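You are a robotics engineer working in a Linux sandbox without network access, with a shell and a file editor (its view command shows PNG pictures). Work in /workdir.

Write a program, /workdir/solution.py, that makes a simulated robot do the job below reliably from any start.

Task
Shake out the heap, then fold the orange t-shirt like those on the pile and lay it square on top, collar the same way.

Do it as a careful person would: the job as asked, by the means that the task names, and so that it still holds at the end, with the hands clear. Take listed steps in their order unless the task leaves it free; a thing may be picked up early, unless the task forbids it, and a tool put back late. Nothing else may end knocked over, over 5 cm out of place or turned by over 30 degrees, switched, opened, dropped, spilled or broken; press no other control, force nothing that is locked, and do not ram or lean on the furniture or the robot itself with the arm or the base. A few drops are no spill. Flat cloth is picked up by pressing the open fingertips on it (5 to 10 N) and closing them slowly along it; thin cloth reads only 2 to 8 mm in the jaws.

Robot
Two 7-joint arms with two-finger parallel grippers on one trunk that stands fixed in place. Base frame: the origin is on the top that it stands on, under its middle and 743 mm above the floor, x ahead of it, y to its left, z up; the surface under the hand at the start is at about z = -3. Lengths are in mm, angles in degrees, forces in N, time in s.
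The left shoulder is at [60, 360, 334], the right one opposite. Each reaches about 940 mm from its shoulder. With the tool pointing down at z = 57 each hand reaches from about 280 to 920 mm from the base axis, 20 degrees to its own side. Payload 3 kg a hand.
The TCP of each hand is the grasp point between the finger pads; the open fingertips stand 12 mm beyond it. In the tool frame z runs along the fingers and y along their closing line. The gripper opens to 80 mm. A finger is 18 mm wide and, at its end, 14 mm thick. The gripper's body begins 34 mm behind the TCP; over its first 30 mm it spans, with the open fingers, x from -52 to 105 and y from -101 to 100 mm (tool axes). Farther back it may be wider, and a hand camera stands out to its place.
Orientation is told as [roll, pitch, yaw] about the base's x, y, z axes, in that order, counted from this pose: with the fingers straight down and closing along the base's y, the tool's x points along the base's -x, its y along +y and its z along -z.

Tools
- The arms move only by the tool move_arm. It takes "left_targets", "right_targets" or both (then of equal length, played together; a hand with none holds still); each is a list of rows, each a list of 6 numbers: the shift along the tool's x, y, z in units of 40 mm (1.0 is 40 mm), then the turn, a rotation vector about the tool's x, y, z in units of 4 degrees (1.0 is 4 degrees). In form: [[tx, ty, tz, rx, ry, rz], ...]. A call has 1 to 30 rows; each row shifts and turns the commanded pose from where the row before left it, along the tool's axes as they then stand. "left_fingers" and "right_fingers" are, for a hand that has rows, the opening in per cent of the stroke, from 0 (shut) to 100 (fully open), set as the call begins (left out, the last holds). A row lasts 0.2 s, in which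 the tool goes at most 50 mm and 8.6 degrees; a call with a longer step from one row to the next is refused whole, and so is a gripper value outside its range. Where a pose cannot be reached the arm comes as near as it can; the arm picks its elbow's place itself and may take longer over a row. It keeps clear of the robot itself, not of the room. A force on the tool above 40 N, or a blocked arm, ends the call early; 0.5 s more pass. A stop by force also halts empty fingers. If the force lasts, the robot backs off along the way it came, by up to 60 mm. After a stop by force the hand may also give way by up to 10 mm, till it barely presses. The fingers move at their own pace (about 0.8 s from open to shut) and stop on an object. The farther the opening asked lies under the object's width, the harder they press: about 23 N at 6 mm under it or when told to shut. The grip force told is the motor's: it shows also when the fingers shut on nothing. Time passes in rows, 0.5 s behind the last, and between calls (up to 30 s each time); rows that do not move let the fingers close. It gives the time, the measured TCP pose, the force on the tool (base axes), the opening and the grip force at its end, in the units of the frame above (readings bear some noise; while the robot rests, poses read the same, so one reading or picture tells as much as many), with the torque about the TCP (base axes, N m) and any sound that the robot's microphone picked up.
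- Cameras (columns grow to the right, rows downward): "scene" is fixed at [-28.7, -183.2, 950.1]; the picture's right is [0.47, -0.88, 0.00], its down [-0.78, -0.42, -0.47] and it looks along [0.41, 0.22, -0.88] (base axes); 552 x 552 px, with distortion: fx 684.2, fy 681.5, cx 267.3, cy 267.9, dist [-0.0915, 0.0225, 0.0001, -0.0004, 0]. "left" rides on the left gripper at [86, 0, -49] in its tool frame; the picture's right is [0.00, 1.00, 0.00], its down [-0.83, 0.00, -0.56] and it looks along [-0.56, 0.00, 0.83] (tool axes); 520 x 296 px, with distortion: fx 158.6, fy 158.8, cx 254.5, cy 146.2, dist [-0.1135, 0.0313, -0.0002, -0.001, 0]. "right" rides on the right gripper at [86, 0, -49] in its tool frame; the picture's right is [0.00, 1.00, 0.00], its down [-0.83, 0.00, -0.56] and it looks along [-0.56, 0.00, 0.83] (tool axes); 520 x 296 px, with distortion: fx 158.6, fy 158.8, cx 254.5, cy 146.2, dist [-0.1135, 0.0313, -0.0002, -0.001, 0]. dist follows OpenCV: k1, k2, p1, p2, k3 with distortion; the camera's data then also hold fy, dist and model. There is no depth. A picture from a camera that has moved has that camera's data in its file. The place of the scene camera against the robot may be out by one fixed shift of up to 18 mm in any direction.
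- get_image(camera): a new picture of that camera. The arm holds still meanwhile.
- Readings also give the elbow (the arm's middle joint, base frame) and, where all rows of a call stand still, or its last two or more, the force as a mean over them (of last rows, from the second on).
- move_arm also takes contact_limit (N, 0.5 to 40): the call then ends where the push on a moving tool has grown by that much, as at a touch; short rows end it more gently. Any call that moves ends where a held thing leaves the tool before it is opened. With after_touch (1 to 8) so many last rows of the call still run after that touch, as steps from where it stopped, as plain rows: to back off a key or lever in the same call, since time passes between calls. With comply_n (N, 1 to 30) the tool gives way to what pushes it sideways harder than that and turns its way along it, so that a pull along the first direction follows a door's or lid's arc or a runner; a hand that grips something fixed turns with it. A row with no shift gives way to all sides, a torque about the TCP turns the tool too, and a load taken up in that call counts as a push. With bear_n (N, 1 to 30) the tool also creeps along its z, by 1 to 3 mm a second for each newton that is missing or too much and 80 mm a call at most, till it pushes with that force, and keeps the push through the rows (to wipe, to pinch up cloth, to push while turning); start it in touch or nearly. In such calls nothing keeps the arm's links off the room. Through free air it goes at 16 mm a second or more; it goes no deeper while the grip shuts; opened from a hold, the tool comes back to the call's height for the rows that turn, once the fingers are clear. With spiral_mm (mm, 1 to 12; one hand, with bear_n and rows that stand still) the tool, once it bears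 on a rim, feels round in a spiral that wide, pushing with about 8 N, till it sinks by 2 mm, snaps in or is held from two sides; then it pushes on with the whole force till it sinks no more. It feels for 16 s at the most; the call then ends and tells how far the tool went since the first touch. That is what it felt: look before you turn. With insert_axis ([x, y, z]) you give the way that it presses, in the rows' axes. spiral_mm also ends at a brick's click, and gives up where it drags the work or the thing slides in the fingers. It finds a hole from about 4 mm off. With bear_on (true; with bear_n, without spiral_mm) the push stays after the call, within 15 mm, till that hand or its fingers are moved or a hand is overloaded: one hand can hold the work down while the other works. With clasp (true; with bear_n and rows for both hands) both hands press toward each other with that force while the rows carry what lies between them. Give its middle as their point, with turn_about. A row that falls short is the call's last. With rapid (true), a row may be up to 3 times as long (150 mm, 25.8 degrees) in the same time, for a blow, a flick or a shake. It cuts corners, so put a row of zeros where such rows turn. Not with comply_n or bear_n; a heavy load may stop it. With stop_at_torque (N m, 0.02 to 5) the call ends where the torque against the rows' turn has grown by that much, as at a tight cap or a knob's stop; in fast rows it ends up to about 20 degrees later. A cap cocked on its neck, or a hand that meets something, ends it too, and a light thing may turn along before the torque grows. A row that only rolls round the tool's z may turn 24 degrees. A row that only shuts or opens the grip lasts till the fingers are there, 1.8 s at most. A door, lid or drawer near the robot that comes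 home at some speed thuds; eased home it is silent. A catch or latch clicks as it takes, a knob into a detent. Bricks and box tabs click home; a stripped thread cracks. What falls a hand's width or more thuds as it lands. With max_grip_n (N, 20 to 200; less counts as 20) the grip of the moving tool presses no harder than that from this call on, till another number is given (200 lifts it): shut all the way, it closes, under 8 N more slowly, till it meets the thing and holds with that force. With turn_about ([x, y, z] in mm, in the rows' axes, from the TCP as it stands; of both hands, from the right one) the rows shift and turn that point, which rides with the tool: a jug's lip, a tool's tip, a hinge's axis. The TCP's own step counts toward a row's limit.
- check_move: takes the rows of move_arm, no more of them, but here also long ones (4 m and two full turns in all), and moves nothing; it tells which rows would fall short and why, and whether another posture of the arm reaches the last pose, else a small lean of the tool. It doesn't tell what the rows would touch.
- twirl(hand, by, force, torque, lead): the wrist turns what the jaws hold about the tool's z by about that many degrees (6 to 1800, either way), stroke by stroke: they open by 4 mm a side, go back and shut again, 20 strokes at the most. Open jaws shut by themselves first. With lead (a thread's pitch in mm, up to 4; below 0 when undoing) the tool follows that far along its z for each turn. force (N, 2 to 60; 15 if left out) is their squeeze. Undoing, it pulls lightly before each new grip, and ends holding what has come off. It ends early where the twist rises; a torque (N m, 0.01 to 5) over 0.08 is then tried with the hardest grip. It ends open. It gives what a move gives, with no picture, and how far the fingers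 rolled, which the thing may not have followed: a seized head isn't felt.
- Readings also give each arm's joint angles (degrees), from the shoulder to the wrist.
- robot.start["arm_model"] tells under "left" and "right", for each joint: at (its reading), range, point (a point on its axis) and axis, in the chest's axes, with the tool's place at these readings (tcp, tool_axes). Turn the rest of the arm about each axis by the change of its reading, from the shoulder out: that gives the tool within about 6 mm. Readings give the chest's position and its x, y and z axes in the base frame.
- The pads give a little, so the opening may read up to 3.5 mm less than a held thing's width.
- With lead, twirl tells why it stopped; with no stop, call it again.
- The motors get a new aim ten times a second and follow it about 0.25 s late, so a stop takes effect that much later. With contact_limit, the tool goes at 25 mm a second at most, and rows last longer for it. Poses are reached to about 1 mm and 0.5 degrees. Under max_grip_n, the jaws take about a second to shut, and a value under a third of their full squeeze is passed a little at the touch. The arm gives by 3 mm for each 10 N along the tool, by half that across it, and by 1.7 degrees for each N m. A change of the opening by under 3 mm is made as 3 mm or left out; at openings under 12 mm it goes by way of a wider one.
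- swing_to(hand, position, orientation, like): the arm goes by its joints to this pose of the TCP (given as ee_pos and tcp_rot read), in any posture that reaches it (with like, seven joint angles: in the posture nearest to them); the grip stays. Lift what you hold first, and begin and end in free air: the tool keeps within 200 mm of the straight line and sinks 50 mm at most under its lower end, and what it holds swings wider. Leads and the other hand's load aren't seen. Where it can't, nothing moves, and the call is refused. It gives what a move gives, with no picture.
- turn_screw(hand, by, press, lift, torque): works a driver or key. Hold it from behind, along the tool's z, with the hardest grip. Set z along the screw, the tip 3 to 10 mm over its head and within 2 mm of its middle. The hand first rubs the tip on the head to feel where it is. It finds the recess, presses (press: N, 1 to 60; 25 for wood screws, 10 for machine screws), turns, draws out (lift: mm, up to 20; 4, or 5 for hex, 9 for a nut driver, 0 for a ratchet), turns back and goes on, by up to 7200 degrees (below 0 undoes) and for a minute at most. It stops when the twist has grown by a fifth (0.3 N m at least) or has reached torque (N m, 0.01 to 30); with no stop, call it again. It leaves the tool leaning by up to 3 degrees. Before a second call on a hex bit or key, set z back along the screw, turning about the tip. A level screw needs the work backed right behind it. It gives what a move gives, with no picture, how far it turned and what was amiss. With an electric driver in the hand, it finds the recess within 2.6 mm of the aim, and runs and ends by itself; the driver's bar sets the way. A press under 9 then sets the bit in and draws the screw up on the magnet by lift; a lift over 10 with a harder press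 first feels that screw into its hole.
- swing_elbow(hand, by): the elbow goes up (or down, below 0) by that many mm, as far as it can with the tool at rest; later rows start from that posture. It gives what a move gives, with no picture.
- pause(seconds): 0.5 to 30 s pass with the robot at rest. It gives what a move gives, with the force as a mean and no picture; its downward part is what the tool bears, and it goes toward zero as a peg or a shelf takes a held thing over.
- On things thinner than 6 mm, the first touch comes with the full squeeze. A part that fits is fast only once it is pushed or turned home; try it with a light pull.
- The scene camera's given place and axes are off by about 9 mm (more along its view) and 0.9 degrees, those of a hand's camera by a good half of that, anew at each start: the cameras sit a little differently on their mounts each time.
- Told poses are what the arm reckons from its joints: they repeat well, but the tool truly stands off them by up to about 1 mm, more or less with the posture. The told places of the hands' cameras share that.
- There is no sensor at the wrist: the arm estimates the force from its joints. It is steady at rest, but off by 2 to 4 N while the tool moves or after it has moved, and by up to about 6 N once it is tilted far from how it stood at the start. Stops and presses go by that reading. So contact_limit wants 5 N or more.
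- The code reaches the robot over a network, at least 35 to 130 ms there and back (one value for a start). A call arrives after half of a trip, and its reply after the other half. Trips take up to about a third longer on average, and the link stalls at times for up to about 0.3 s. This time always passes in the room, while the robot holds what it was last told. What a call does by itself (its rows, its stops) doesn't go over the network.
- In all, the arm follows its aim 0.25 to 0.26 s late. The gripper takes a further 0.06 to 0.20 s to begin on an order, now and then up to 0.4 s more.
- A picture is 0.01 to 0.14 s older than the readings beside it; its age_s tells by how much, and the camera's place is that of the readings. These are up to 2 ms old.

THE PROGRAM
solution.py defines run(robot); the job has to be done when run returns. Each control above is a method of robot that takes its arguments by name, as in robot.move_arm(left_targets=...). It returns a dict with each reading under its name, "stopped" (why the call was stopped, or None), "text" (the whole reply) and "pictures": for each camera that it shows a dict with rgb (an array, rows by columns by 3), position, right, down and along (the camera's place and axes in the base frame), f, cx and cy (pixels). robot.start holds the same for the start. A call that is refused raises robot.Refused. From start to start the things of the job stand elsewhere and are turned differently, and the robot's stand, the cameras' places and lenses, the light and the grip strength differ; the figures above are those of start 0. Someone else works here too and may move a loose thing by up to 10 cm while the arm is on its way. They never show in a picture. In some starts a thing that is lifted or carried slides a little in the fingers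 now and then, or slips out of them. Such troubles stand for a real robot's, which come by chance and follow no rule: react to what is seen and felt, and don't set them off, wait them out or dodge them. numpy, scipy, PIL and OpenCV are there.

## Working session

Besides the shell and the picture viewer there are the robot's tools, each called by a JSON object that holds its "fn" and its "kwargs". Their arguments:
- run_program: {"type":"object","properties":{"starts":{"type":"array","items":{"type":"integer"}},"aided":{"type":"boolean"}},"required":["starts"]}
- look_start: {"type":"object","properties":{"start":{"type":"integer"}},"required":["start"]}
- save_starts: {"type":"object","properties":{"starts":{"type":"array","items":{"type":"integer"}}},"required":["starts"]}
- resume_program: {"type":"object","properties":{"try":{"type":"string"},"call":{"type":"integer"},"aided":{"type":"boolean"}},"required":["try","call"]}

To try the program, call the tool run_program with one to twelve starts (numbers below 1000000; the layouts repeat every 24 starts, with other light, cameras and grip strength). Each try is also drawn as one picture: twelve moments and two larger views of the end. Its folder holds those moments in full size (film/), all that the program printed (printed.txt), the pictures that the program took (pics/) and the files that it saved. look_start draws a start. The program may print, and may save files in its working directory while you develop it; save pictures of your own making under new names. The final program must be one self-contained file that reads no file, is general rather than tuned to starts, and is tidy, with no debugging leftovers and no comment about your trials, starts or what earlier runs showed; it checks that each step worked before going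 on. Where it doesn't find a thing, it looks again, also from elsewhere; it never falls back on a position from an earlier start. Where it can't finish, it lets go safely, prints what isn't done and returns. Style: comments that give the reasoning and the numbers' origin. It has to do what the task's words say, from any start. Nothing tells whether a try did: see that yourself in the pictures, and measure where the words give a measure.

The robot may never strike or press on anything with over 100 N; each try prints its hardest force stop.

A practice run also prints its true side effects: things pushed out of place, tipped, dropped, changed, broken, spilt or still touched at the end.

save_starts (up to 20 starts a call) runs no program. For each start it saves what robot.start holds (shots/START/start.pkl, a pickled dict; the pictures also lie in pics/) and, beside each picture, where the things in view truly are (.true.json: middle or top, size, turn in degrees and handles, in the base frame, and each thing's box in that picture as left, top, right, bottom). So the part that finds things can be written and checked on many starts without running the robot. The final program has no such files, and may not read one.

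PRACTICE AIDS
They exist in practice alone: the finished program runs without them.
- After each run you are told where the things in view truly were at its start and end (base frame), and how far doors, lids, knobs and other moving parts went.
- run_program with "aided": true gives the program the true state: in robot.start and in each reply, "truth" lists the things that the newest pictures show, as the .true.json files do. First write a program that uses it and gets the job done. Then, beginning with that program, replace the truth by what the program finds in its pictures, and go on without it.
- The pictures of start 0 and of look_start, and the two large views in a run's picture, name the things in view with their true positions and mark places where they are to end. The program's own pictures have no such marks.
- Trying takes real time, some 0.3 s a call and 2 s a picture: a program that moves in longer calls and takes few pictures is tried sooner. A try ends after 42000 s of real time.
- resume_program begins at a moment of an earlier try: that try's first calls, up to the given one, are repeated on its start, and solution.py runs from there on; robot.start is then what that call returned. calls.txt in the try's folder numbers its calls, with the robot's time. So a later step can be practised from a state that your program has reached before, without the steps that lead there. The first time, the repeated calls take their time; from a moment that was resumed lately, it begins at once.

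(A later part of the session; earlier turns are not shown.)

View /workdir/view/a.jpg

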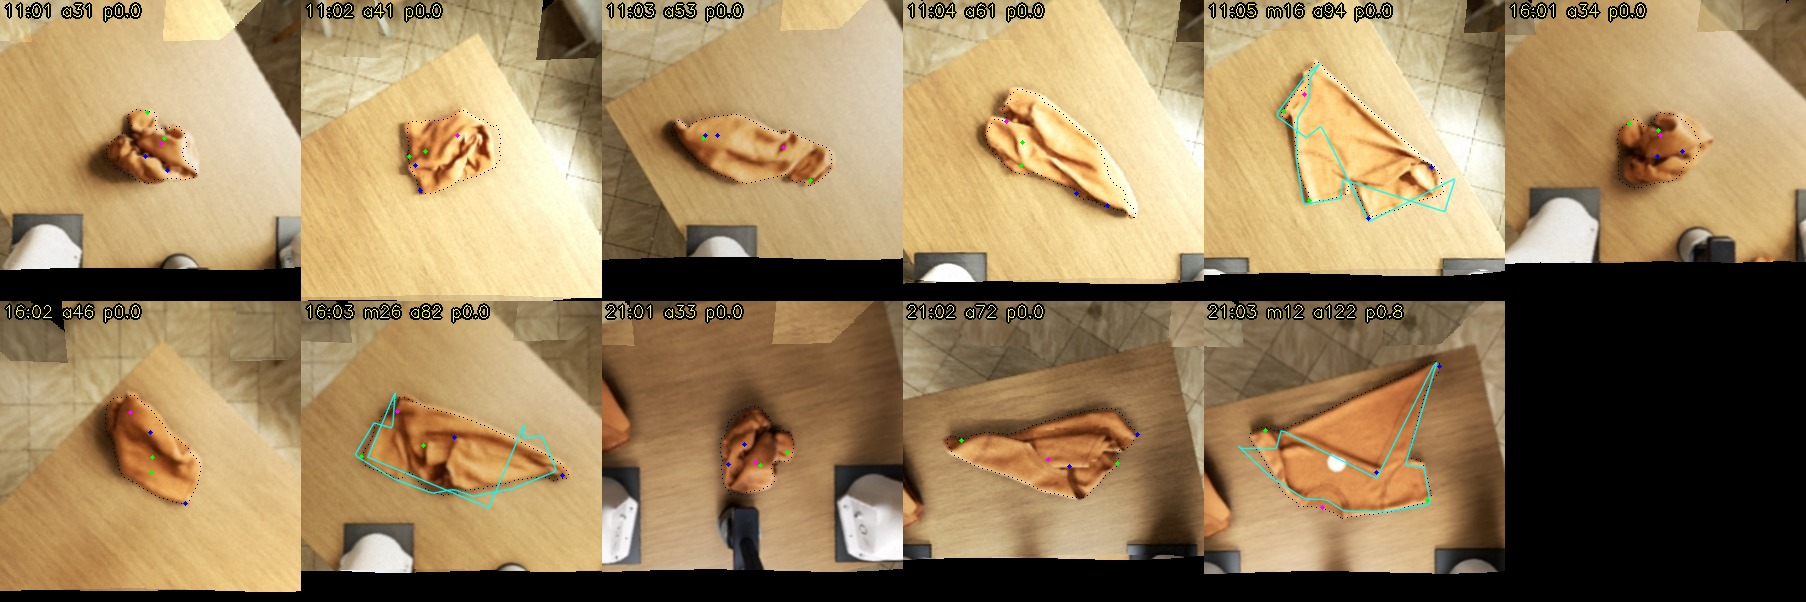

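{"fn": "run_program", "kwargs": {"starts": [2,50,5,29,35,41,65,22,45,66], "aided": true}}

```text
start 2: the program ran to its end; ended at 146 s after 81 calls; force stops 0; side effects: none; picture: runs/009_start2/film.png
truly, at the start (base frame, mm): orange t-shirt middle [412.0, -149.0, 29.0], its own corners (two of the hem, then the upper outer ends) [[361.0, -110.0, -5.0], [427.0, -128.0, -5.0], [454.0, -241.0, -2.0], [393.0, -190.0, -6.0]], the middle of its top edge [394.0, -175.0, 62.0], 17% lying open
truly, at the end (base frame, mm): orange t-shirt middle [535.0, -60.0, -1.0], its own corners (two of the hem, then the upper outer ends) [[382.0, -209.0, -3.0], [445.0, 128.0, 4.0], [549.0, 190.0, 2.0], [473.0, -306.0, -5.0]], the middle of its top edge [432.0, -49.0, -5.0], 55% lying open
0.55

start 50: the program ran to its end; ended at 55 s after 35 calls; force stops 1, the hardest at 76 N; side effects: small tee is still touched; picture: runs/009_start50/film.png
truly, at the start (base frame, mm): orange t-shirt middle [412.0, -149.0, 32.0], its own corners (two of the hem, then the upper outer ends) [[361.0, -110.0, -2.0], [427.0, -128.0, -2.0], [454.0, -241.0, 1.0], [393.0, -190.0, -2.0]], the middle of its top edge [394.0, -175.0, 65.0], 17% lying open; folded orange t-shirt middle [445.0, 353.0, 28.0], turned 122.0 degrees
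truly, at the end (base frame, mm): orange t-shirt middle [496.0, -200.0, 13.0], its own corners (two of the hem, then the upper outer ends) [[469.0, -427.0, 1.0], [481.0, -268.0, 35.0], [563.0, 41.0, 0.0], [378.0, -405.0, 6.0]], the middle of its top edge [528.0, -202.0, 23.0], 35% lying open; folded orange t-shirt middle [445.0, 353.0, 28.0], turned 122.0 degrees; folded orange t-shirt middle [433.0, 347.0, 7.0], turned 119.0 degrees
Trouble('stopped in row 1 (right hand): the force on the tool passed its limit at 76 N (the readings are from after the stop); the commanded pose is now the measured one')

start 5: the program ran to its end; ended at 59 s after 35 calls; force stops 1, the hardest at 63 N; side effects: small tee is still touched; picture: runs/009_start5/film.png
truly, at the start (base frame, mm): orange t-shirt middle [223.0, 96.0, 33.0], its own corners (two of the hem, then the upper outer ends) [[202.0, 34.0, -1.0], [198.0, 104.0, -1.0], [296.0, 166.0, 1.0], [267.0, 92.0, -2.0]], the middle of its top edge [253.0, 88.0, 66.0], 17% lying open
truly, at the end (base frame, mm): orange t-shirt middle [325.0, 188.0, 12.0], its own corners (two of the hem, then the upper outer ends) [[326.0, -45.0, 4.0], [269.0, 126.0, 6.0], [388.0, 425.0, 21.0], [235.0, -5.0, 12.0]], the middle of its top edge [377.0, 217.0, 22.0], 32% lying open
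Trouble('stopped in row 1 (left hand): the force on the tool passed its limit at 63 N (the readings are from after the stop); the commanded pose is now the measured one')

start 29: the program ran to its end; ended at 61 s after 37 calls; force stops 1, the hardest at 52 N; side effects: small tee is still touched; picture: runs/009_start29/film.png
truly, at the start (base frame, mm): orange t-shirt middle [223.0, 96.0, 28.0], its own corners (two of the hem, then the upper outer ends) [[202.0, 34.0, -5.0], [198.0, 104.0, -6.0], [296.0, 166.0, -3.0], [267.0, 92.0, -6.0]], the middle of its top edge [253.0, 88.0, 62.0], 17% lying open
truly, at the end (base frame, mm): orange t-shirt middle [332.0, 173.0, 8.0], its own corners (two of the hem, then the upper outer ends) [[305.0, -48.0, -5.0], [310.0, 105.0, 18.0], [396.0, 416.0, 1.0], [231.0, -40.0, -4.0]], the middle of its top edge [365.0, 166.0, 18.0], 34% lying open
Trouble('stopped in row 1 (right hand): the force on the tool passed its limit at 52 N (the readings are from after the stop); the commanded pose is now the measured one')

start 35: the program ran to its end; ended at 54 s after 34 calls; force stops 1, the hardest at 40 N; side effects: small tee is still touched; picture: runs/009_start35/film.png
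truly, at the start (base frame, mm): orange t-shirt middle [330.0, 77.0, 32.0], its own corners (two of the hem, then the upper outer ends) [[277.0, 39.0, -2.0], [314.0, 98.0, -2.0], [430.0, 91.0, 1.0], [363.0, 48.0, -2.0]], the middle of its top edge [349.0, 53.0, 66.0], 17% lying open
truly, at the end (base frame, mm): orange t-shirt middle [350.0, 223.0, 12.0], its own corners (two of the hem, then the upper outer ends) [[346.0, 9.0, 0.0], [323.0, 155.0, 24.0], [427.0, 452.0, -2.0], [234.0, 23.0, -1.0]], the middle of its top edge [383.0, 212.0, 27.0], 37% lying open; folded orange t-shirt middle [-190.0, -75.0, 28.0], turned -160.0 degrees; folded orange t-shirt middle [-199.0, -89.0, 7.0], turned -162.0 degrees
Trouble('stopped in row 1 (left hand): the force on the tool passed its limit at 40 N (the readings are from after the stop); the commanded pose is now the measured one')

start 41: the program ran to its end; ended at 54 s after 33 calls; force stops 1, the hardest at 40 N; side effects: none; picture: runs/009_start41/film.png
truly, at the start (base frame, mm): orange t-shirt middle [299.0, 53.0, 29.0], its own corners (two of the hem, then the upper outer ends) [[261.0, 0.0, -4.0], [277.0, 68.0, -5.0], [389.0, 98.0, -2.0], [340.0, 36.0, -5.0]], the middle of its top edge [325.0, 36.0, 63.0], 17% lying open
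truly, at the end (base frame, mm): orange t-shirt middle [345.0, 208.0, 8.0], its own corners (two of the hem, then the upper outer ends) [[325.0, -29.0, -2.0], [305.0, 143.0, 12.0], [415.0, 448.0, 4.0], [228.0, 4.0, 8.0]], the middle of its top edge [401.0, 216.0, 16.0], 35% lying open
Trouble('stopped in row 1 (right hand): the force on the tool passed its limit at 40 N (the readings are from after the stop); the commanded pose is now the measured one')

start 65: the program ran to its end; ended at 55 s after 36 calls; force stops 1, the hardest at 40 N; side effects: small tee is still touched; picture: runs/009_start65/film.png
truly, at the start (base frame, mm): orange t-shirt middle [299.0, 53.0, 31.0], its own corners (two of the hem, then the upper outer ends) [[261.0, 1.0, -2.0], [277.0, 68.0, -2.0], [389.0, 99.0, 0.0], [340.0, 36.0, -3.0]], the middle of its top edge [325.0, 36.0, 65.0], 17% lying open
truly, at the end (base frame, mm): orange t-shirt middle [335.0, 206.0, 11.0], its own corners (two of the hem, then the upper outer ends) [[318.0, -37.0, 6.0], [268.0, 149.0, 23.0], [414.0, 440.0, 1.0], [291.0, 19.0, -2.0]], the middle of its top edge [323.0, 199.0, 28.0], 30% lying open
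Trouble('stopped in row 1 (left hand): the force on the tool passed its limit at 40 N (the readings are from after the stop); the commanded pose is now the measured one')

start 22: the program ran to its end; ended at 77 s after 43 calls; force stops 0; side effects: none; picture: runs/009_start22/film.png
truly, at the start (base frame, mm): orange t-shirt middle [214.0, 36.0, 31.0], its own corners (two of the hem, then the upper outer ends) [[211.0, -29.0, -3.0], [188.0, 37.0, -3.0], [266.0, 123.0, -1.0], [258.0, 44.0, -4.0]], the middle of its top edge [245.0, 36.0, 64.0], 17% lying open
truly, at the end (base frame, mm): orange t-shirt middle [376.0, 113.0, 3.0], its own corners (two of the hem, then the upper outer ends) [[183.0, -130.0, 4.0], [421.0, 61.0, -3.0], [321.0, 344.0, 29.0], [564.0, -64.0, 1.0]], the middle of its top edge [516.0, 216.0, -3.0], 63% lying open; folded orange t-shirt middle [-178.0, -165.0, 6.0], turned -107.0 degrees; folded orange t-shirt middle [-186.0, -156.0, 27.0], turned -104.0 degrees
Trouble('the left hand fell short of its aim')

start 45: the program ran to its end; ended at 56 s after 37 calls; force stops 1, the hardest at 52 N; side effects: small tee is still touched; picture: runs/009_start45/film.png
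truly, at the start (base frame, mm): orange t-shirt middle [191.0, -36.0, 30.0], its own corners (two of the hem, then the upper outer ends) [[160.0, 20.0, -4.0], [214.0, -23.0, -4.0], [194.0, -137.0, -1.0], [158.0, -66.0, -4.0]], the middle of its top edge [165.0, -53.0, 63.0], 17% lying open; folded orange t-shirt middle [301.0, 408.0, 26.0], turned 116.0 degrees; folded orange t-shirt middle [288.0, 404.0, 5.0], turned 113.0 degrees
truly, at the end (base frame, mm): orange t-shirt middle [426.0, -72.0, 7.0], its own corners (two of the hem, then the upper outer ends) [[389.0, 177.0, 0.0], [477.0, 18.0, 6.0], [412.0, -340.0, 3.0], [488.0, 135.0, 7.0]], the middle of its top edge [378.0, -118.0, 19.0], 35% lying open; folded orange t-shirt middle [301.0, 408.0, 26.0], turned 116.0 degrees; folded orange t-shirt middle [288.0, 404.0, 5.0], turned 113.0 degrees
Trouble('stopped in row 1 (left hand): the force on the tool passed its limit at 52 N (the readings are from after the stop); the commanded pose is now the measured one')

start 66: the program ran to its end; ended at 52 s after 31 calls; force stops 0; side effects: none; picture: runs/009_start66/film.png
truly, at the start (base frame, mm): orange t-shirt middle [296.0, 52.0, 31.0], its own corners (two of the hem, then the upper outer ends) [[289.0, -12.0, -3.0], [270.0, 54.0, -3.0], [352.0, 137.0, 0.0], [340.0, 58.0, -3.0]], the middle of its top edge [326.0, 51.0, 65.0], 17% lying open
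truly, at the end (base frame, mm): orange t-shirt middle [449.0, 18.0, 11.0], its own corners (two of the hem, then the upper outer ends) [[529.0, 229.0, -2.0], [501.0, 68.0, 40.0], [301.0, -182.0, 7.0], [572.0, 174.0, 0.0]], the middle of its top edge [456.0, 24.0, 34.0], 35% lying open
Trouble('the right hand fell short of its aim')
```

```bash
cd /workdir; for s in 50 5 35 41; do echo == $s; grep -v '^ \|Trace\|^<run\|^$' runs/009_start$s/log.txt | grep -v FAIL | tail -7 | cut -c1-340; done; for s in 22 66; do echo == $s;  grep -B2 FAIL runs/009_start$s/log.txt | cut -c1-1300; done
```

```text
== 50
[484s] strip 518.443885095918 67527
[487s] t=48.9 pinch>travel 18 50   l:[566.1, 51.4, 91.4, -111.8, 0.2, 0.0] F[-0.8, 0.8, -1.5] w49.9 r:[381.7, -403.2, 91.0, 68.3, 0.1, 0.4] F[0.0, 0.6, -0.5] w49.9
[496s] t=50.3 shake_and_lay>pinch 4 None   l:[566.0, 51.1, 28.8, -111.9, 0.2, 0.0] F[-1.9, 0.1, -0.5] w49.9 r:[383.3, -401.7, 29.6, 68.1, 0.1, -0.1] F[0.5, 0.6, -0.8] w49.9
[536s] t=52.3 pinch>touch 7 None {'contact_limit': 6} stopped in row 7 (left hand): the force on the tool changed by as much as was asked; the c l:[566.1, 50.9, 10.9, -111.8, 0.1, -0.1] F[-1.0, 0.3, -0.6] w49.9 r:[384.1, -402.5, 11.4, 67.7, 0.1, -0.1] F[-0.2, 0.7, -0.3] w49.9
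[551s] t=53.1 pinch>press 1 None   l:[565.9, 50.8, 10.5, -111.9, 0.1, -0.1] F[-0.7, -0.5, 4.3] w49.9 r:[382.9, -402.1, 9.1, 67.7, 0.1, -0.1] F[-0.1, 0.6, 0.6] w49.9
[567s] t=53.9 pinch>press 1 None   l:[566.3, 50.6, 10.4, -111.9, 0.0, -0.2] F[-1.5, 1.8, 6.0] w50.2 r:[383.1, -402.1, 9.1, 67.7, 0.1, 0.0] F[-1.7, 0.7, 6.8] w50.2
[585s] t=54.8 pinch>stay 1 0  stopped in row 1 (right hand): the force on the tool passed its limit at 76 N (the reading l:[565.8, 50.4, 11.0, -111.9, -0.1, -0.4] F[-2.9, 1.6, 0.8] w4.5 r:[383.5, -402.1, 9.0, 67.7, 0.0, 0.1] F[-1.2, 0.8, 0.2] w19.2
== 5
[600s] strip 501.54653851187567 57726
[604s] t=53.4 pinch>travel 16 50   l:[386.4, 431.0, 90.7, -97.1, 0.2, -0.1] F[-0.5, -0.6, 0.9] w50.0 r:[326.0, -35.0, 91.1, 82.6, -0.3, 0.3] F[-0.1, -0.5, -0.8] w50.0
[611s] t=54.8 shake_and_lay>pinch 4 None   r:[326.8, -37.9, 28.3, 82.6, 0.2, -0.2] F[-0.5, 1.2, 2.5] w50.0 l:[387.4, 431.9, 29.6, -97.1, 0.2, -0.1] F[-0.6, -1.3, 0.5] w50.0
[641s] t=56.7 pinch>touch 7 None {'contact_limit': 6} stopped in row 7 (left hand): the force on the tool changed by as much as was asked; the c r:[327.2, -36.7, 10.7, 82.7, 0.1, -0.1] F[1.3, 1.8, 1.4] w50.0 l:[387.6, 431.2, 10.2, -97.7, -0.3, 0.1] F[-0.6, -0.5, 0.1] w50.0
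[654s] t=57.6 pinch>press 1 None   r:[327.1, -36.6, 9.6, 82.8, 0.0, 0.0] F[0.7, -1.1, 2.1] w50.0 l:[387.6, 431.2, 10.1, -97.7, -0.2, 0.1] F[-3.0, 0.0, 8.6] w50.0
[666s] t=58.4 pinch>press 1 None   r:[327.3, -36.6, 9.6, 82.8, 0.0, 0.0] F[-1.4, -4.1, 11.8] w50.0 l:[387.6, 431.2, 10.1, -97.7, -0.2, 0.1] F[-1.8, -0.3, 5.3] w50.0
[679s] t=59.2 pinch>stay 1 0  stopped in row 1 (left hand): the force on the tool passed its limit at 63 N (the readings r:[327.2, -36.3, 9.8, 82.7, 0.0, 0.1] F[3.2, -1.1, 3.5] w30.0 l:[388.0, 431.4, 11.8, -97.6, 0.0, 0.2] F[0.4, -0.5, 1.6] w26.8
== 35
[613s] t=45.3 look>stay 1 None   l:[444.9, 365.6, 430.1, -0.1, 20.1, 0.0] F[1.5, -1.2, 1.8] w80.0 r:[444.9, 85.6, 430.1, -0.3, 20.0, 0.1] F[1.4, -1.9, -0.6] w80.0
[614s] LOOK 2 ([[346.0, 9.0, 0.0], [323.0, 155.0, 24.0], [427.0, 452.0, -2.0], [233.0, 22.0, 0.0]], [383.0, 212.0, 27.0], 0.37, 55.0)
[614s] strip 510.84080774145895 70011
[618s] t=49.7 pinch>travel 16 50   l:[415.0, 479.4, 90.7, -111.8, 0.3, -0.1] F[3.1, 0.1, -1.1] w50.0 r:[237.7, 30.5, 91.5, 68.6, 0.2, 0.1] F[-0.5, -0.5, -0.2] w50.0
[622s] t=51.1 shake_and_lay>pinch 4 None   r:[238.8, 31.9, 28.8, 68.6, 0.2, 0.1] F[0.1, -1.4, -1.1] w50.0 l:[415.4, 478.4, 29.8, -111.8, -0.2, 0.2] F[0.8, 0.6, 0.3] w50.0
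[652s] t=53.0 pinch>touch 7 None {'contact_limit': 6} stopped in row 7 (right hand): the force on the tool changed by as much as was asked; the  r:[238.9, 32.4, 11.2, 68.5, -0.5, -0.1] F[0.2, -2.3, 1.2] w50.0 l:[414.5, 478.8, 11.6, -111.2, -0.2, 0.1] F[2.4, 0.0, -1.6] w50.0
[668s] t=54.0 pinch>press 1 None  stopped in row 1 (left hand): the force on the tool passed its limit at 40 N (the readings r:[239.0, 32.6, 11.4, 68.5, -0.5, -0.1] F[0.6, -2.8, -0.3] w50.0 l:[414.5, 479.1, 9.5, -111.2, -0.2, 0.1] F[1.4, -1.8, 0.6] w50.0
== 41
[614s] t=44.9 look>stay 1 None   l:[435.7, 345.4, 430.4, -0.4, 19.9, -0.1] F[0.2, -0.4, -0.5] w79.9 r:[434.8, 65.3, 429.6, -0.1, 19.9, -0.3] F[-2.0, 0.7, -1.5] w79.9
[616s] LOOK 2 ([[325.0, -29.0, -2.0], [305.0, 143.0, 12.0], [415.0, 448.0, 4.0], [228.0, 4.0, 8.0]], [401.0, 216.0, 16.0], 0.35, 41.0)
[616s] strip 525.6220229274696 65196
[619s] t=49.7 pinch>travel 18 50   l:[416.2, 464.0, 91.3, -113.1, 0.0, -0.1] F[0.3, 0.8, 0.3] w49.9 r:[224.9, 15.2, 91.1, 66.9, -0.3, 0.2] F[-1.7, 2.0, -1.0] w49.9
[621s] t=51.1 shake_and_lay>pinch 4 None   r:[225.3, 14.4, 29.1, 66.8, 0.2, 0.0] F[0.4, 2.2, 0.1] w49.9 l:[417.1, 464.3, 28.9, -113.0, 0.0, -0.1] F[1.8, 0.6, -0.3] w49.9
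[636s] t=53.2 pinch>touch 7 None {'contact_limit': 6} stopped in row 7 (left hand): the force on the tool changed by as much as was asked; the c r:[225.2, 14.0, 7.2, 66.8, 0.2, 0.0] F[-0.2, 1.3, -0.5] w49.9 l:[416.4, 464.0, 7.1, -113.0, 0.0, -0.1] F[1.0, 0.5, 0.7] w49.9
[642s] t=54.1 pinch>press 1 None  stopped in row 1 (right hand): the force on the tool passed its limit at 40 N (the reading r:[225.1, 14.1, 6.4, 66.8, 0.2, 0.0] F[-1.1, 1.5, 0.6] w49.9 l:[416.5, 463.9, 7.1, -113.0, 0.0, -0.1] F[0.6, 0.2, 1.0] w49.9
== 22
[903s] t=75.4 lay_by_ends>shake_and_lay 14 None   l:[366.3, 356.7, 24.9, -109.9, 0.1, 0.0] F[1.0, -1.6, -0.3] w4.8 r:[194.4, -115.2, 24.7, 70.0, -0.3, -0.2] F[0.1, -0.1, 0.1] w3.4
[918s] t=77.1 shake_and_lay>release 6 40   l:[347.2, 363.6, 53.5, -110.1, 0.0, 0.0] F[2.5, 0.2, -2.0] w39.8 r:[174.7, -109.7, 61.5, 70.0, 0.2, 0.0] F[-0.7, -0.6, -0.3] w40.4
[918s] FAIL the left hand fell short of its aim {'left': array([ 347.4,  363.5,   90. , -110. ,    0. ,    0. ]), 'right': array([ 175.1, -109.9,   90. ,   70. ,    0. ,    0. ])} t: 77.1 | left_ee_pos: [347.2, 363.6, 53.5] | left_tcp_rot: [0.0, 0.0, -110.1] | left_contact_force: [2.5, 0.2, -2.0] | left_ft_torque: [0.07, -0.04, -0.11] | left_gripper_width: 39.8 | left_grip_force: 0.0 | left_joint angles: [-45.3, 7.2, 30.6, 170.6, -48.2, 4.9, -76.8] | left_elbow: [167.0, 409.0, 639.0] | left hand out of reach, approached as far as the arm can: row 5 (row 5: the arm would meet the robot's body; short by 8.0 mm and 0.0 degrees) | right_ee_pos: [174.7, -109.7, 61.5] | right_tcp_rot: [0.0, 0.2, 70.0] | right_contact_force: [-0.7, -0.6, -0.3] | right_ft_torque: [0.12, -0.21, 0.05] | right_gripper_width: 40.4 | right_grip_force: 0.1 | right_joint angles: [-19.8, -18.8, 106.7, 169.2, 74.1, 18.9, -55.5] | right_elbow: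 [-30.0, -243.1, 625.0] | left joints allow a turn about the tool's z of: [0.0, -280.0] | right joints allow a turn about the tool's z of: [180.0, -170.0] | chest position: [-0.1, 0.0, 334.0] | chest axes: [[1.0, 0.0, 0.0], [0.0, 1.0, 0.0], [0.0, 0.0, 1.0]]
== 66
[519s] t=50.5 pinch>travel 18 50   l:[515.7, 222.0, 91.0, -118.2, 0.4, -0.1] F[-0.5, 2.9, 1.1] w50.0 r:[292.9, -193.5, 92.3, 61.9, 0.2, 0.4] F[-0.7, 0.0, -1.1] w50.0
[520s] t=51.6 shake_and_lay>pinch 4 None   r:[293.8, -193.5, 72.2, 61.9, 0.0, 0.2] F[-0.2, 2.1, -0.9] w50.0 l:[516.4, 222.1, 60.2, -118.1, 0.0, 0.2] F[-0.6, 2.8, 0.6] w50.0
[520s] FAIL the right hand fell short of its aim {'right': array([ 294. , -193. ,   29. ,   61.8,    0. ,    0. ]), 'left': array([ 516. ,  221. ,   29. , -118.2,    0. ,    0. ])} t: 51.6 | left_ee_pos: [516.4, 222.1, 60.2] | left_tcp_rot: [0.2, 0.0, -118.1] | left_contact_force: [-0.6, 2.8, 0.6] | left_ft_torque: [-0.26, 0.05, 0.04] | left_gripper_width: 50.0 | left_grip_force: 0.1 | left_joint angles: [11.4, 20.0, 4.6, 141.0, -4.9, 18.9, -97.7] | left_elbow: [239.8, 316.9, 603.0] | right_ee_pos: [293.8, -193.5, 72.2] | right_tcp_rot: [0.2, 0.0, 61.9] | right_contact_force: [-0.2, 2.1, -0.9] | right_ft_torque: [-0.18, -0.13, 0.11] | right_gripper_width: 50.0 | right_grip_force: 0.0 | right_joint angles: [108.7, -4.2, -83.0, 173.7, -30.2, 8.0, -6.2] | right_elbow: [141.9, -345.8, 650.1] | right hand out of reach, approached as far as the arm can: row 2 (row 2: the arm would meet the robot's body; short by 12.0 mm and 0.0 degrees) | left joints allow a turn about the tool's z of: [150.0, -260.0] | right joints allow a turn about the tool's z of: [120.0, 0.0] | chest position: [0.1, -0.1, 334.0] | chest axes: [[1.0, 0.0, 0.0], [0.0, 1.0, 0.0], [0.0, 0.0, 1.0]]
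```

```bash
cd /workdir && sed -i 's/    try: _play(self,rows,opening,\*\*o)/    try: return _play(self,rows,opening,**o)/' dev/hook.py && cat > dev/e5.py <<'EOF'
def run(robot):
    a=Arms(robot); v=startno()//24; rng=np.random.default_rng(v); out=[]
    if v==0:
        for k in range(36):
            mode=k%6; hands=HANDS if mode!=1 else ('right',)
            g={h:pose(np.array([(450,110),(480,-420)][h=='right'])+rng.uniform(-30,30,2),60,-90*SIDE[h]+rng.uniform(-20,20)) for h in hands}
            a.travel(g,50); a.follow({h:raised(p,-35) for h,p in g.items()},GENTLE,max_grip_n=200)
            st='touch'
            try:
                free=a.touch({h:raised(p,-57) for h,p in g.items()})
                z0=[a.pose(h)[2] for h in hands]
                st='press'
                if mode in(0,1,3): a.press(free,7)
                if mode==4: a.play({h:[[0,0,-.5/40,0,0,0]] for h in hands})
                if mode==5: a.play({h:[[0,0,.3/40,0,0,0]]*3 for h in hands})
                st='close'; f0=[a.force(h)[2] for h in hands]
                a.play({h:[[0]*6] for h in hands},0,**({'max_grip_n':20} if mode==3 else {}))
                out.append((mode,'ok')); log('RES',mode,'ok',z0,f0,[a.pose(h)[2] for h in hands])
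            except Trouble as e:
                out.append((mode,st+str(e).split('limit at')[-1][:4])); log('RES',mode,st,e)
                if int(str(e).split('limit at')[-1][:4].strip(' N'))>85: break
            a.follow(g,CALM)
        print(sorted(out))
    else:
        a.travel(PARKED); t0=time.time()
        while time.time()-t0<240:
            h=HANDS[rng.integers(2)]
            if v<4:
                p=pose((rng.uniform(-350,500),rng.uniform(-450,450)),rng.choice([12,12,60]),rng.uniform(-180,180),rng.choice([0,0,20,-15]))
                G={h:unwound(h,p)[0]}
            else:
                c=np.array([rng.uniform(200,600),rng.uniform(-300,300)]); an=rng.uniform(-180,180)
                G={k:w[0] for k,w in list(manned(hold(abreast(c,an,rng.choice([150,300,370]))[None],[12],[an])))[rng.integers(2)].items()}
            m=margin_parked({k:p[None] for k,p in G.items()})
            if not -45<m<45: continue
            W={k:np.vstack([swing(k,a.pose(k),raised(p,100),8),raised(p,50),p]) for k,p in G.items()}
            try: r=robot.check_move(**{k+'_targets':a.rows(k,w) for k,w in W.items()})
            except robot.Refused as e: log(e); continue
            out.append((W,r['text']))
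        pickle.dump(out,open('cal.pkl','wb')); print(len(out))
EOF
bash dev/build.sh dev/hook.py dev/e5.py; python3 dev/show.py view/a.jpg 6 300 runs/009_start2:1: runs/009_start{50,5,29,35,41,65,66}:2
```

```text
(no output)
```

{"fn": "run_program", "kwargs": {"starts": [2,26,50,74,98,122], "aided": true}}

```text
start 2: the program ran to its end; ended at 318 s after 244 calls; force stops 19, the hardest at 53 N; side effects: none; picture: runs/010_start2/film.png
truly, at the start (base frame, mm): orange t-shirt middle [412.0, -149.0, 29.0], its own corners (two of the hem, then the upper outer ends) [[361.0, -110.0, -5.0], [427.0, -128.0, -5.0], [454.0, -241.0, -2.0], [393.0, -190.0, -6.0]], the middle of its top edge [394.0, -175.0, 62.0], 17% lying open
truly, at the end (base frame, mm): orange t-shirt middle [412.0, -149.0, 29.0], its own corners (two of the hem, then the upper outer ends) [[361.0, -110.0, -5.0], [427.0, -128.0, -5.0], [454.0, -241.0, -2.0], [393.0, -190.0, -6.0]], the middle of its top edge [394.0, -175.0, 62.0], 17% lying open; folded orange t-shirt middle [445.0, 353.0, 25.0], turned 122.0 degrees; folded orange t-shirt middle [433.0, 347.0, 4.0], turned 119.0 degrees
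[(0, 'close 40 '), (0, 'close 40 '), (0, 'close 40 '), (0, 'close 44 '), (0, 'close 53 '), (0, 'ok'), (1, 'close 40 '), (1, 'close 40 '), (1, 'close 40 '), (1, 'close 40 '), (1, 'ok'), (1, 'ok'), (2, 'ok'), (2, 'ok'), (2, 'ok'), (2, 'ok'), (2, 'ok'), (2, 'ok'), (3, 'close 40 '), (3, 'ok'), (3, 'ok'), (3, 'ok'), (3, 'ok'), (3, 'ok'), (4, 'ok'), (4, 'ok'), (4, 'ok'), (4, 'ok'), (4, 'ok'), (4, 'ok'), (5, 'close 40 '), (5, 'ok'), (5, 'ok'), (5, 'ok'), (5, 'ok'), (5, 'ok')]

start 26: the program ran to its end; ended at 69 s after 599 calls; force stops 0; side effects: none; picture: runs/010_start26/film.png
truly, at the start (base frame, mm): orange t-shirt middle [412.0, -149.0, 30.0], its own corners (two of the hem, then the upper outer ends) [[361.0, -110.0, -4.0], [427.0, -128.0, -4.0], [454.0, -241.0, -1.0], [393.0, -190.0, -4.0]], the middle of its top edge [394.0, -175.0, 64.0], 17% lying open; folded orange t-shirt middle [445.0, 353.0, 26.0], turned 122.0 degrees
truly, at the end (base frame, mm): orange t-shirt middle [412.0, -149.0, 30.0], its own corners (two of the hem, then the upper outer ends) [[361.0, -110.0, -4.0], [427.0, -128.0, -4.0], [454.0, -241.0, -1.0], [393.0, -190.0, -4.0]], the middle of its top edge [394.0, -175.0, 64.0], 17% lying open; folded orange t-shirt middle [445.0, 353.0, 26.0], turned 122.0 degrees; folded orange t-shirt middle [433.0, 347.0, 5.0], turned 119.0 degrees
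598

start 50: the program ran to its end; ended at 67 s after 616 calls; force stops 0; side effects: none; picture: runs/010_start50/film.png
truly, at the start (base frame, mm): orange t-shirt middle [412.0, -149.0, 32.0], its own corners (two of the hem, then the upper outer ends) [[361.0, -110.0, -2.0], [427.0, -128.0, -2.0], [454.0, -241.0, 1.0], [393.0, -190.0, -2.0]], the middle of its top edge [394.0, -175.0, 65.0], 17% lying open; folded orange t-shirt middle [445.0, 353.0, 28.0], turned 122.0 degrees
truly, at the end (base frame, mm): orange t-shirt middle [412.0, -149.0, 32.0], its own corners (two of the hem, then the upper outer ends) [[361.0, -110.0, -2.0], [427.0, -128.0, -2.0], [454.0, -241.0, 1.0], [393.0, -190.0, -2.0]], the middle of its top edge [394.0, -175.0, 65.0], 17% lying open; folded orange t-shirt middle [445.0, 353.0, 28.0], turned 122.0 degrees; folded orange t-shirt middle [433.0, 347.0, 7.0], turned 119.0 degrees
615

start 74: the program ran to its end; ended at 32 s after 667 calls; force stops 0; side effects: none; picture: runs/010_start74/film.png
truly, at the start (base frame, mm): orange t-shirt middle [412.0, -149.0, 33.0], its own corners (two of the hem, then the upper outer ends) [[361.0, -110.0, 0.0], [427.0, -128.0, 0.0], [454.0, -241.0, 2.0], [393.0, -190.0, -1.0]], the middle of its top edge [395.0, -175.0, 67.0], 17% lying open; folded orange t-shirt middle [445.0, 353.0, 29.0], turned 122.0 degrees; folded orange t-shirt middle [433.0, 348.0, 8.0], turned 119.0 degrees
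truly, at the end (base frame, mm): orange t-shirt middle [412.0, -149.0, 33.0], its own corners (two of the hem, then the upper outer ends) [[361.0, -110.0, 0.0], [427.0, -128.0, 0.0], [454.0, -241.0, 2.0], [393.0, -190.0, -1.0]], the middle of its top edge [395.0, -175.0, 67.0], 17% lying open; folded orange t-shirt middle [445.0, 353.0, 29.0], turned 122.0 degrees; folded orange t-shirt middle [433.0, 348.0, 8.0], turned 119.0 degrees
666

start 98: the program ran to its end; ended at 51 s after 498 calls; force stops 0; side effects: none; picture: runs/010_start98/film.png
truly, at the start (base frame, mm): orange t-shirt middle [412.0, -149.0, 26.0], its own corners (two of the hem, then the upper outer ends) [[361.0, -110.0, -8.0], [427.0, -128.0, -8.0], [454.0, -241.0, -5.0], [393.0, -190.0, -9.0]], the middle of its top edge [394.0, -175.0, 59.0], 17% lying open; folded orange t-shirt middle [445.0, 353.0, 22.0], turned 122.0 degrees
truly, at the end (base frame, mm): orange t-shirt middle [412.0, -149.0, 26.0], its own corners (two of the hem, then the upper outer ends) [[361.0, -110.0, -8.0], [427.0, -128.0, -8.0], [454.0, -241.0, -5.0], [393.0, -190.0, -9.0]], the middle of its top edge [394.0, -175.0, 59.0], 17% lying open; folded orange t-shirt middle [445.0, 353.0, 22.0], turned 122.0 degrees; folded orange t-shirt middle [433.0, 347.0, 1.0], turned 119.0 degrees
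497

start 122: the program ran to its end; ended at 38 s after 556 calls; force stops 0; side effects: none; picture: runs/010_start122/film.png
truly, at the start (base frame, mm): orange t-shirt middle [412.0, -149.0, 32.0], its own corners (two of the hem, then the upper outer ends) [[361.0, -110.0, -1.0], [427.0, -128.0, -1.0], [454.0, -241.0, 1.0], [393.0, -190.0, -2.0]], the middle of its top edge [394.0, -175.0, 66.0], 17% lying open; folded orange t-shirt middle [445.0, 353.0, 28.0], turned 122.0 degrees
truly, at the end (base frame, mm): orange t-shirt middle [412.0, -149.0, 32.0], its own corners (two of the hem, then the upper outer ends) [[361.0, -110.0, -1.0], [427.0, -128.0, -1.0], [454.0, -241.0, 1.0], [393.0, -190.0, -2.0]], the middle of its top edge [394.0, -175.0, 66.0], 17% lying open; folded orange t-shirt middle [445.0, 353.0, 28.0], turned 122.0 degrees; folded orange t-shirt middle [433.0, 347.0, 8.0], turned 119.0 degrees
555
```

View /workdir/view/a.jpg

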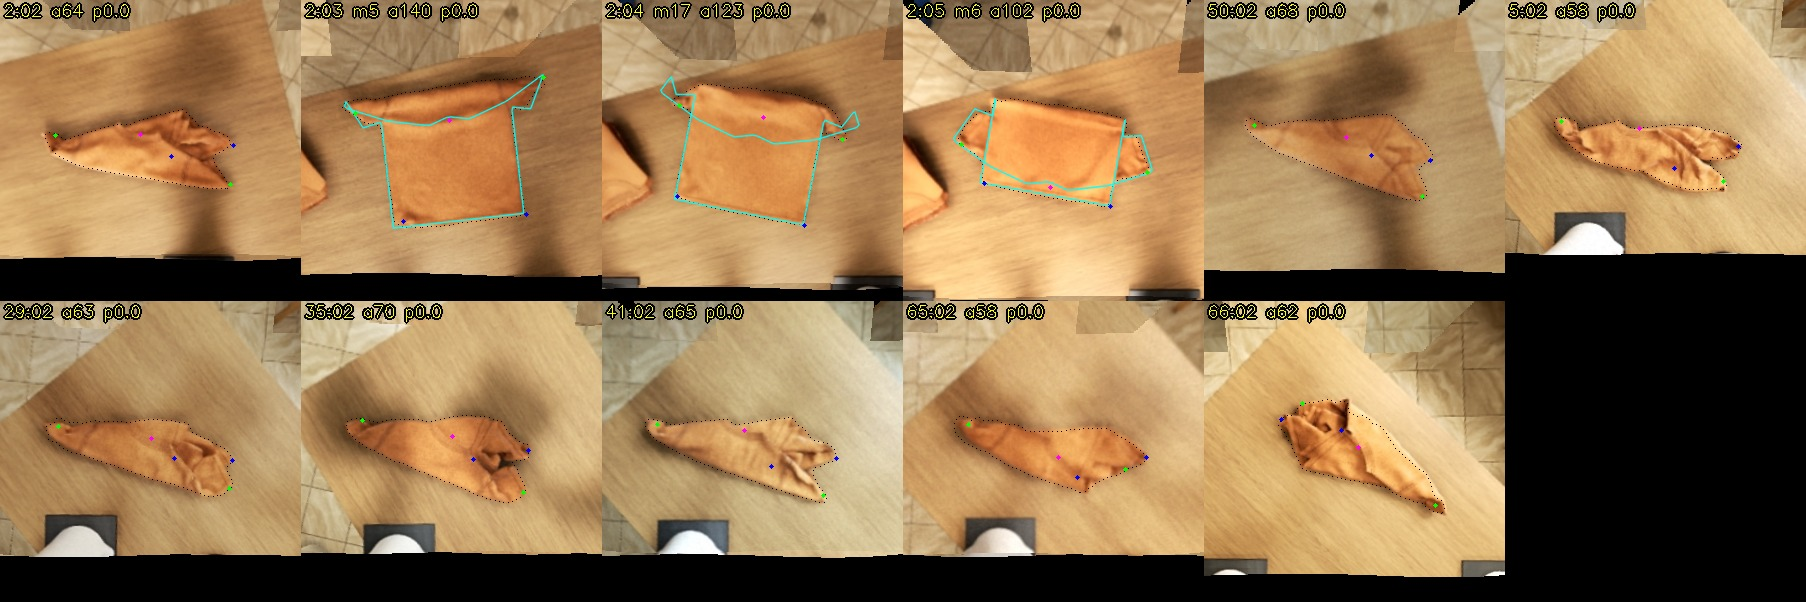

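```bash
cd /workdir && grep 'passed its limit' runs/010_start2/log.txt | grep -v RES | awk '{print $3,$4,$5}' | sort | uniq -c; grep 'touch.*passed' runs/010_start2/log.txt | cut -c1-170 | head -4; grep 'RES . ok' runs/010_start2/log.txt | sed 's/np.float64//g' | cut -c1-110 | head -30; cat > dev/t8.py <<'EOF'
import sys,pickle,re,collections; sys.path.insert(0,'dev')
from sol import *
np.set_printoptions(precision=0,suppress=True,linewidth=200)
def parts(ways):
    ways={h: ways.get(h, PARKED[h][None]) for h in HANDS}
    shapes, slacks = zip(*(arm_shape(hand, way) for hand, way in ways.items()))
    m=lambda L:min(x.min() for x in L)
    return dict(slack=m(slacks),mast_hand=m([gap((a[...,:7,:],r[:7]),(MAST_BALLS[:,:3],MAST_BALLS[:,3])) for a,r in shapes]),mast_arm=m([gap((a[...,7:,:],r[7:]),(MAST_BALLS[:,:3],MAST_BALLS[:,3])) for a,r in shapes]),own=m([gap((at[..., :7, :], r[:7]), (at[..., -4:, :], r[-4:])) for at, r in shapes]),pair=gap(*shapes).min())
D=[]
for s in (26,50,74,98,122): D+=pickle.load(open(f'runs/010_start{s}/cal.pkl','rb'))
print(collections.Counter(re.sub(r'[-\d.]+','#',t)[:150] for W,t in D).most_common(8))
T=collections.defaultdict(lambda:[0,0])
for W,t in D:
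    p=parts(W); k=min(p,key=p.get); rest=sorted(p.values())[1]
    if rest<20 or p[k]<-50: continue
    if k=='slack':
        h=min(W,key=lambda h:arm_shape(h,W[h])[1].min()); r=norm(W[h][-1,:2]-SHOULDER[h][:2])
        k2='turn' if abs(4*(161-abs(wrist_turn(h,W[h])).max())-p[k])<1 else 'bear' if abs(bearing(h,W[h][-1]))>145 else 'near' if r<500 else 'far'
    else: k2=k+str(len(W))*(k=='pair')
    T[k2,int(np.floor(p[k]/10))][t.startswith('every')]+=1
for k in sorted({a for a,b in T}): print('%-10s'%k,*['%4d:%2d/%-3d'%(b*10,T[k,b][1],sum(T[k,b])) for b in range(-5,5)])
EOF
python3 dev/t8.py
```

```text
     11 <module>>run 1 0
      3 run>touch 1 None
      5 run>touch 6 None
[5s] t=6.8 run>touch 6 None {'contact_limit': 6} stopped in row 6 (right hand): the force on the tool passed its limit at 40 N (the reading l:[457.7, 97.5, 6.7, -108.3, 0
[24s] t=30.9 run>touch 6 None {'contact_limit': 6} stopped in row 6 (right hand): the force on the tool passed its limit at 43 N (the reading l:[430.5, 131.9, 6.1, -88.3,
[33s] t=41.4 run>touch 6 None {'contact_limit': 6} stopped in row 6 (left hand): the force on the tool passed its limit at 40 N (the readings l:[427.4, 120.0, 5.7, -83.9,
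[82s] t=103.1 run>touch 6 None {'contact_limit': 6} stopped in row 6 (left hand): the force on the tool passed its limit at 40 N (the readings l:[444.6, 92.1, 5.7, -106.3
[8s] RES 0 ok [(5.9), (6.8)] [(6.3), (6.5)] [(5.8), (6.6)]
[20s] RES 2 ok [(5.7), (7.0)] [(0.0), (0.7)] [(5.7), (6.9)]
[28s] RES 3 ok [(6.0), (6.8)] [(5.2), (5.3)] [(5.9), (6.8)]
[36s] RES 4 ok [(5.7), (6.9)] [(-0.9), (0.3)] [(5.8), (6.9)]
[43s] RES 5 ok [(6.1), (6.9)] [(1.6), (1.9)] [(5.9), (6.7)]
[57s] RES 1 ok [(6.8)] [(4.2)] [(6.8)]
[63s] RES 2 ok [(5.7), (6.8)] [(-1.3), (1.3)] [(5.7), (6.8)]
[71s] RES 3 ok [(6.0), (6.7)] [(4.1), (6.3)] [(5.9), (6.6)]
[78s] RES 4 ok [(5.8), (7.0)] [(-0.8), (0.7)] [(5.8), (7.0)]
[85s] RES 5 ok [(5.7), (6.5)] [(1.4), (4.3)] [(5.7), (6.5)]
[104s] RES 2 ok [(5.8), (7.1)] [(-0.1), (0.4)] [(5.8), (7.1)]
[112s] RES 3 ok [(5.9), (6.8)] [(3.8), (5.2)] [(6.0), (6.8)]
[118s] RES 4 ok [(5.8), (7.0)] [(-0.8), (0.2)] [(6.5), (7.8)]
[126s] RES 5 ok [(6.1), (6.9)] [(2.4), (1.9)] [(6.0), (6.7)]
[145s] RES 2 ok [(6.0), (6.8)] [(0.6), (0.5)] [(6.0), (6.8)]
[154s] RES 3 ok [(5.9), (6.7)] [(3.7), (4.4)] [(5.7), (6.7)]
[161s] RES 4 ok [(5.7), (6.9)] [(-0.8), (0.2)] [(6.0), (7.5)]
[169s] RES 5 ok [(5.6), (7.0)] [(1.5), (4.2)] [(5.9), (6.8)]
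[183s] RES 1 ok [(6.9)] [(3.8)] [(6.8)]
[190s] RES 2 ok [(5.7), (6.8)] [(0.1), (0.5)] [(5.8), (6.8)]
[207s] RES 4 ok [(6.0), (7.0)] [(-0.9), (0.6)] [(6.1), (7.2)]
[215s] RES 5 ok [(6.0), (6.7)] [(2.1), (2.1)] [(5.9), (6.6)]
[236s] RES 2 ok [(5.8), (7.1)] [(-0.3), (0.5)] [(5.8), (7.0)]
[245s] RES 3 ok [(5.8), (6.8)] [(4.0), (4.8)] [(5.7), (6.8)]
[252s] RES 4 ok [(6.0), (6.9)] [(0.2), (0.7)] [(6.0), (7.2)]
[('every row is in reach', 1288), ('left hand would fall short: row # (row #: the arm would meet the other arm; short by # mm and # degrees; another posture of the arm reaches the last p', 208), ("left hand would fall short: row #, #, #, #, # (row #: the arm would meet the robot's body; short by # mm and # degrees; another posture of the arm rea", 111), ("left hand would fall short: row #, #, #, # (row #: the arm would meet the robot's body; short by # mm and # degrees; another posture of the arm reache", 105), ('left hand would fall short: row #, #, #, #, # (row #: the arm would meet the other arm; short by # mm and # degrees; another posture of the arm reache', 100), ("right hand would fall short: row #, #, #, #, # (row #: the arm would meet the robot's body; short by # mm and # degrees; another posture of the arm re", 97), ("right hand would fall short: row #, #, #, # (row #: the arm would meet the robot's body; short by # mm and # degrees; another posture of the arm reach", 88), ('right hand would fall short: row #, #, #, #, # (row #: the arm would meet the other arm; short by # mm and # degrees; another posture of the arm reach', 80)]
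bear        -50:10/13   -40:19/23   -30:10/14   -20: 3/9    -10: 2/2      0: 0/0     10: 0/0     20: 0/0     30: 0/0     40: 0/0  
far         -50: 0/8    -40: 0/21   -30: 0/26   -20: 5/11   -10:21/22     0:29/30    10:23/24    20:11/12    30:22/22    40: 7/7  
mast_arm    -50: 0/2    -40: 0/2    -30: 1/1    -20: 0/0    -10: 1/2      0: 3/3     10: 3/3     20: 2/2     30: 0/0     40: 1/1  
mast_hand   -50: 2/34   -40: 8/19   -30:24/31   -20:20/21   -10:33/34     0:24/25    10:28/28    20:24/24    30:19/19    40: 8/8  
near        -50: 0/32   -40: 1/54   -30:16/42   -20:33/42   -10:40/52     0:41/46    10:52/55    20:54/55    30:48/48    40:28/28 
pair1       -50: 0/19   -40: 0/14   -30: 0/19   -20: 0/18   -10: 0/13     0: 5/16    10:16/18    20:26/26    30: 8/8     40: 2/2  
pair2       -50: 1/25   -40:15/43   -30:12/30   -20:22/46   -10:19/39     0:21/40    10:26/41    20:37/46    30:121/130   40: 0/0  
turn        -50: 8/10   -40:21/21   -30:14/21   -20:27/29   -10:19/19     0:15/15    10:15/15    20:23/23    30:13/13    40: 8/8  
```

```bash
cd /workdir
cat >> dev/t8.py <<'EOF'
T=collections.defaultdict(list)
for W,t in D:
    p=parts(W); k=min(p,key=p.get); rest=sorted(p.values())[1]
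    if rest<20 or p[k]<-45 or k!='pair': continue
    ways={h: W.get(h, np.repeat(PARKED[h][None],10,0)) for h in HANDS}
    (a,ra),(b,rb)=[arm_shape(h,w)[0] for h,w in ways.items()]
    d=norm(a[:,:,None]-b[:,None])-ra[:,None]-rb; n,i,j=np.unravel_index(d.argmin(),d.shape)
    T[tuple(sorted((int(i),int(j))))].append((round(float(d.min())),t.startswith('every')))
for k,v in sorted(T.items()):
    if len(v)>6: print(k,'ok',np.percentile([m for m,o in v if o] or [999],[0,20]),sum(o for m,o in v),'fail',np.percentile([m for m,o in v if not o] or [-999],[80,100]),sum(not o for m,o in v))
EOF
python3 dev/t8.py | tail -n +10
```

```text
(1, 14) ok [ 6. 13.] 21 fail [-3.  8.] 27
(2, 14) ok [ 8. 17.] 24 fail [-7. 11.] 32
(4, 14) ok [21. 23.] 2 fail [-6.  2.] 11
(4, 15) ok [ 7. 21.] 5 fail [-1.  2.] 6
(6, 6) ok [30. 30.] 136 fail [30. 30.] 12
(6, 7) ok [-39. -21.] 75 fail [ 9. 30.] 97
(6, 8) ok [-42. -25.] 21 fail [-8. 17.] 31
(6, 9) ok [-39. -11.] 30 fail [-5.  2.] 8
(6, 13) ok [17. 20.] 7 fail [-4. 16.] 21
```

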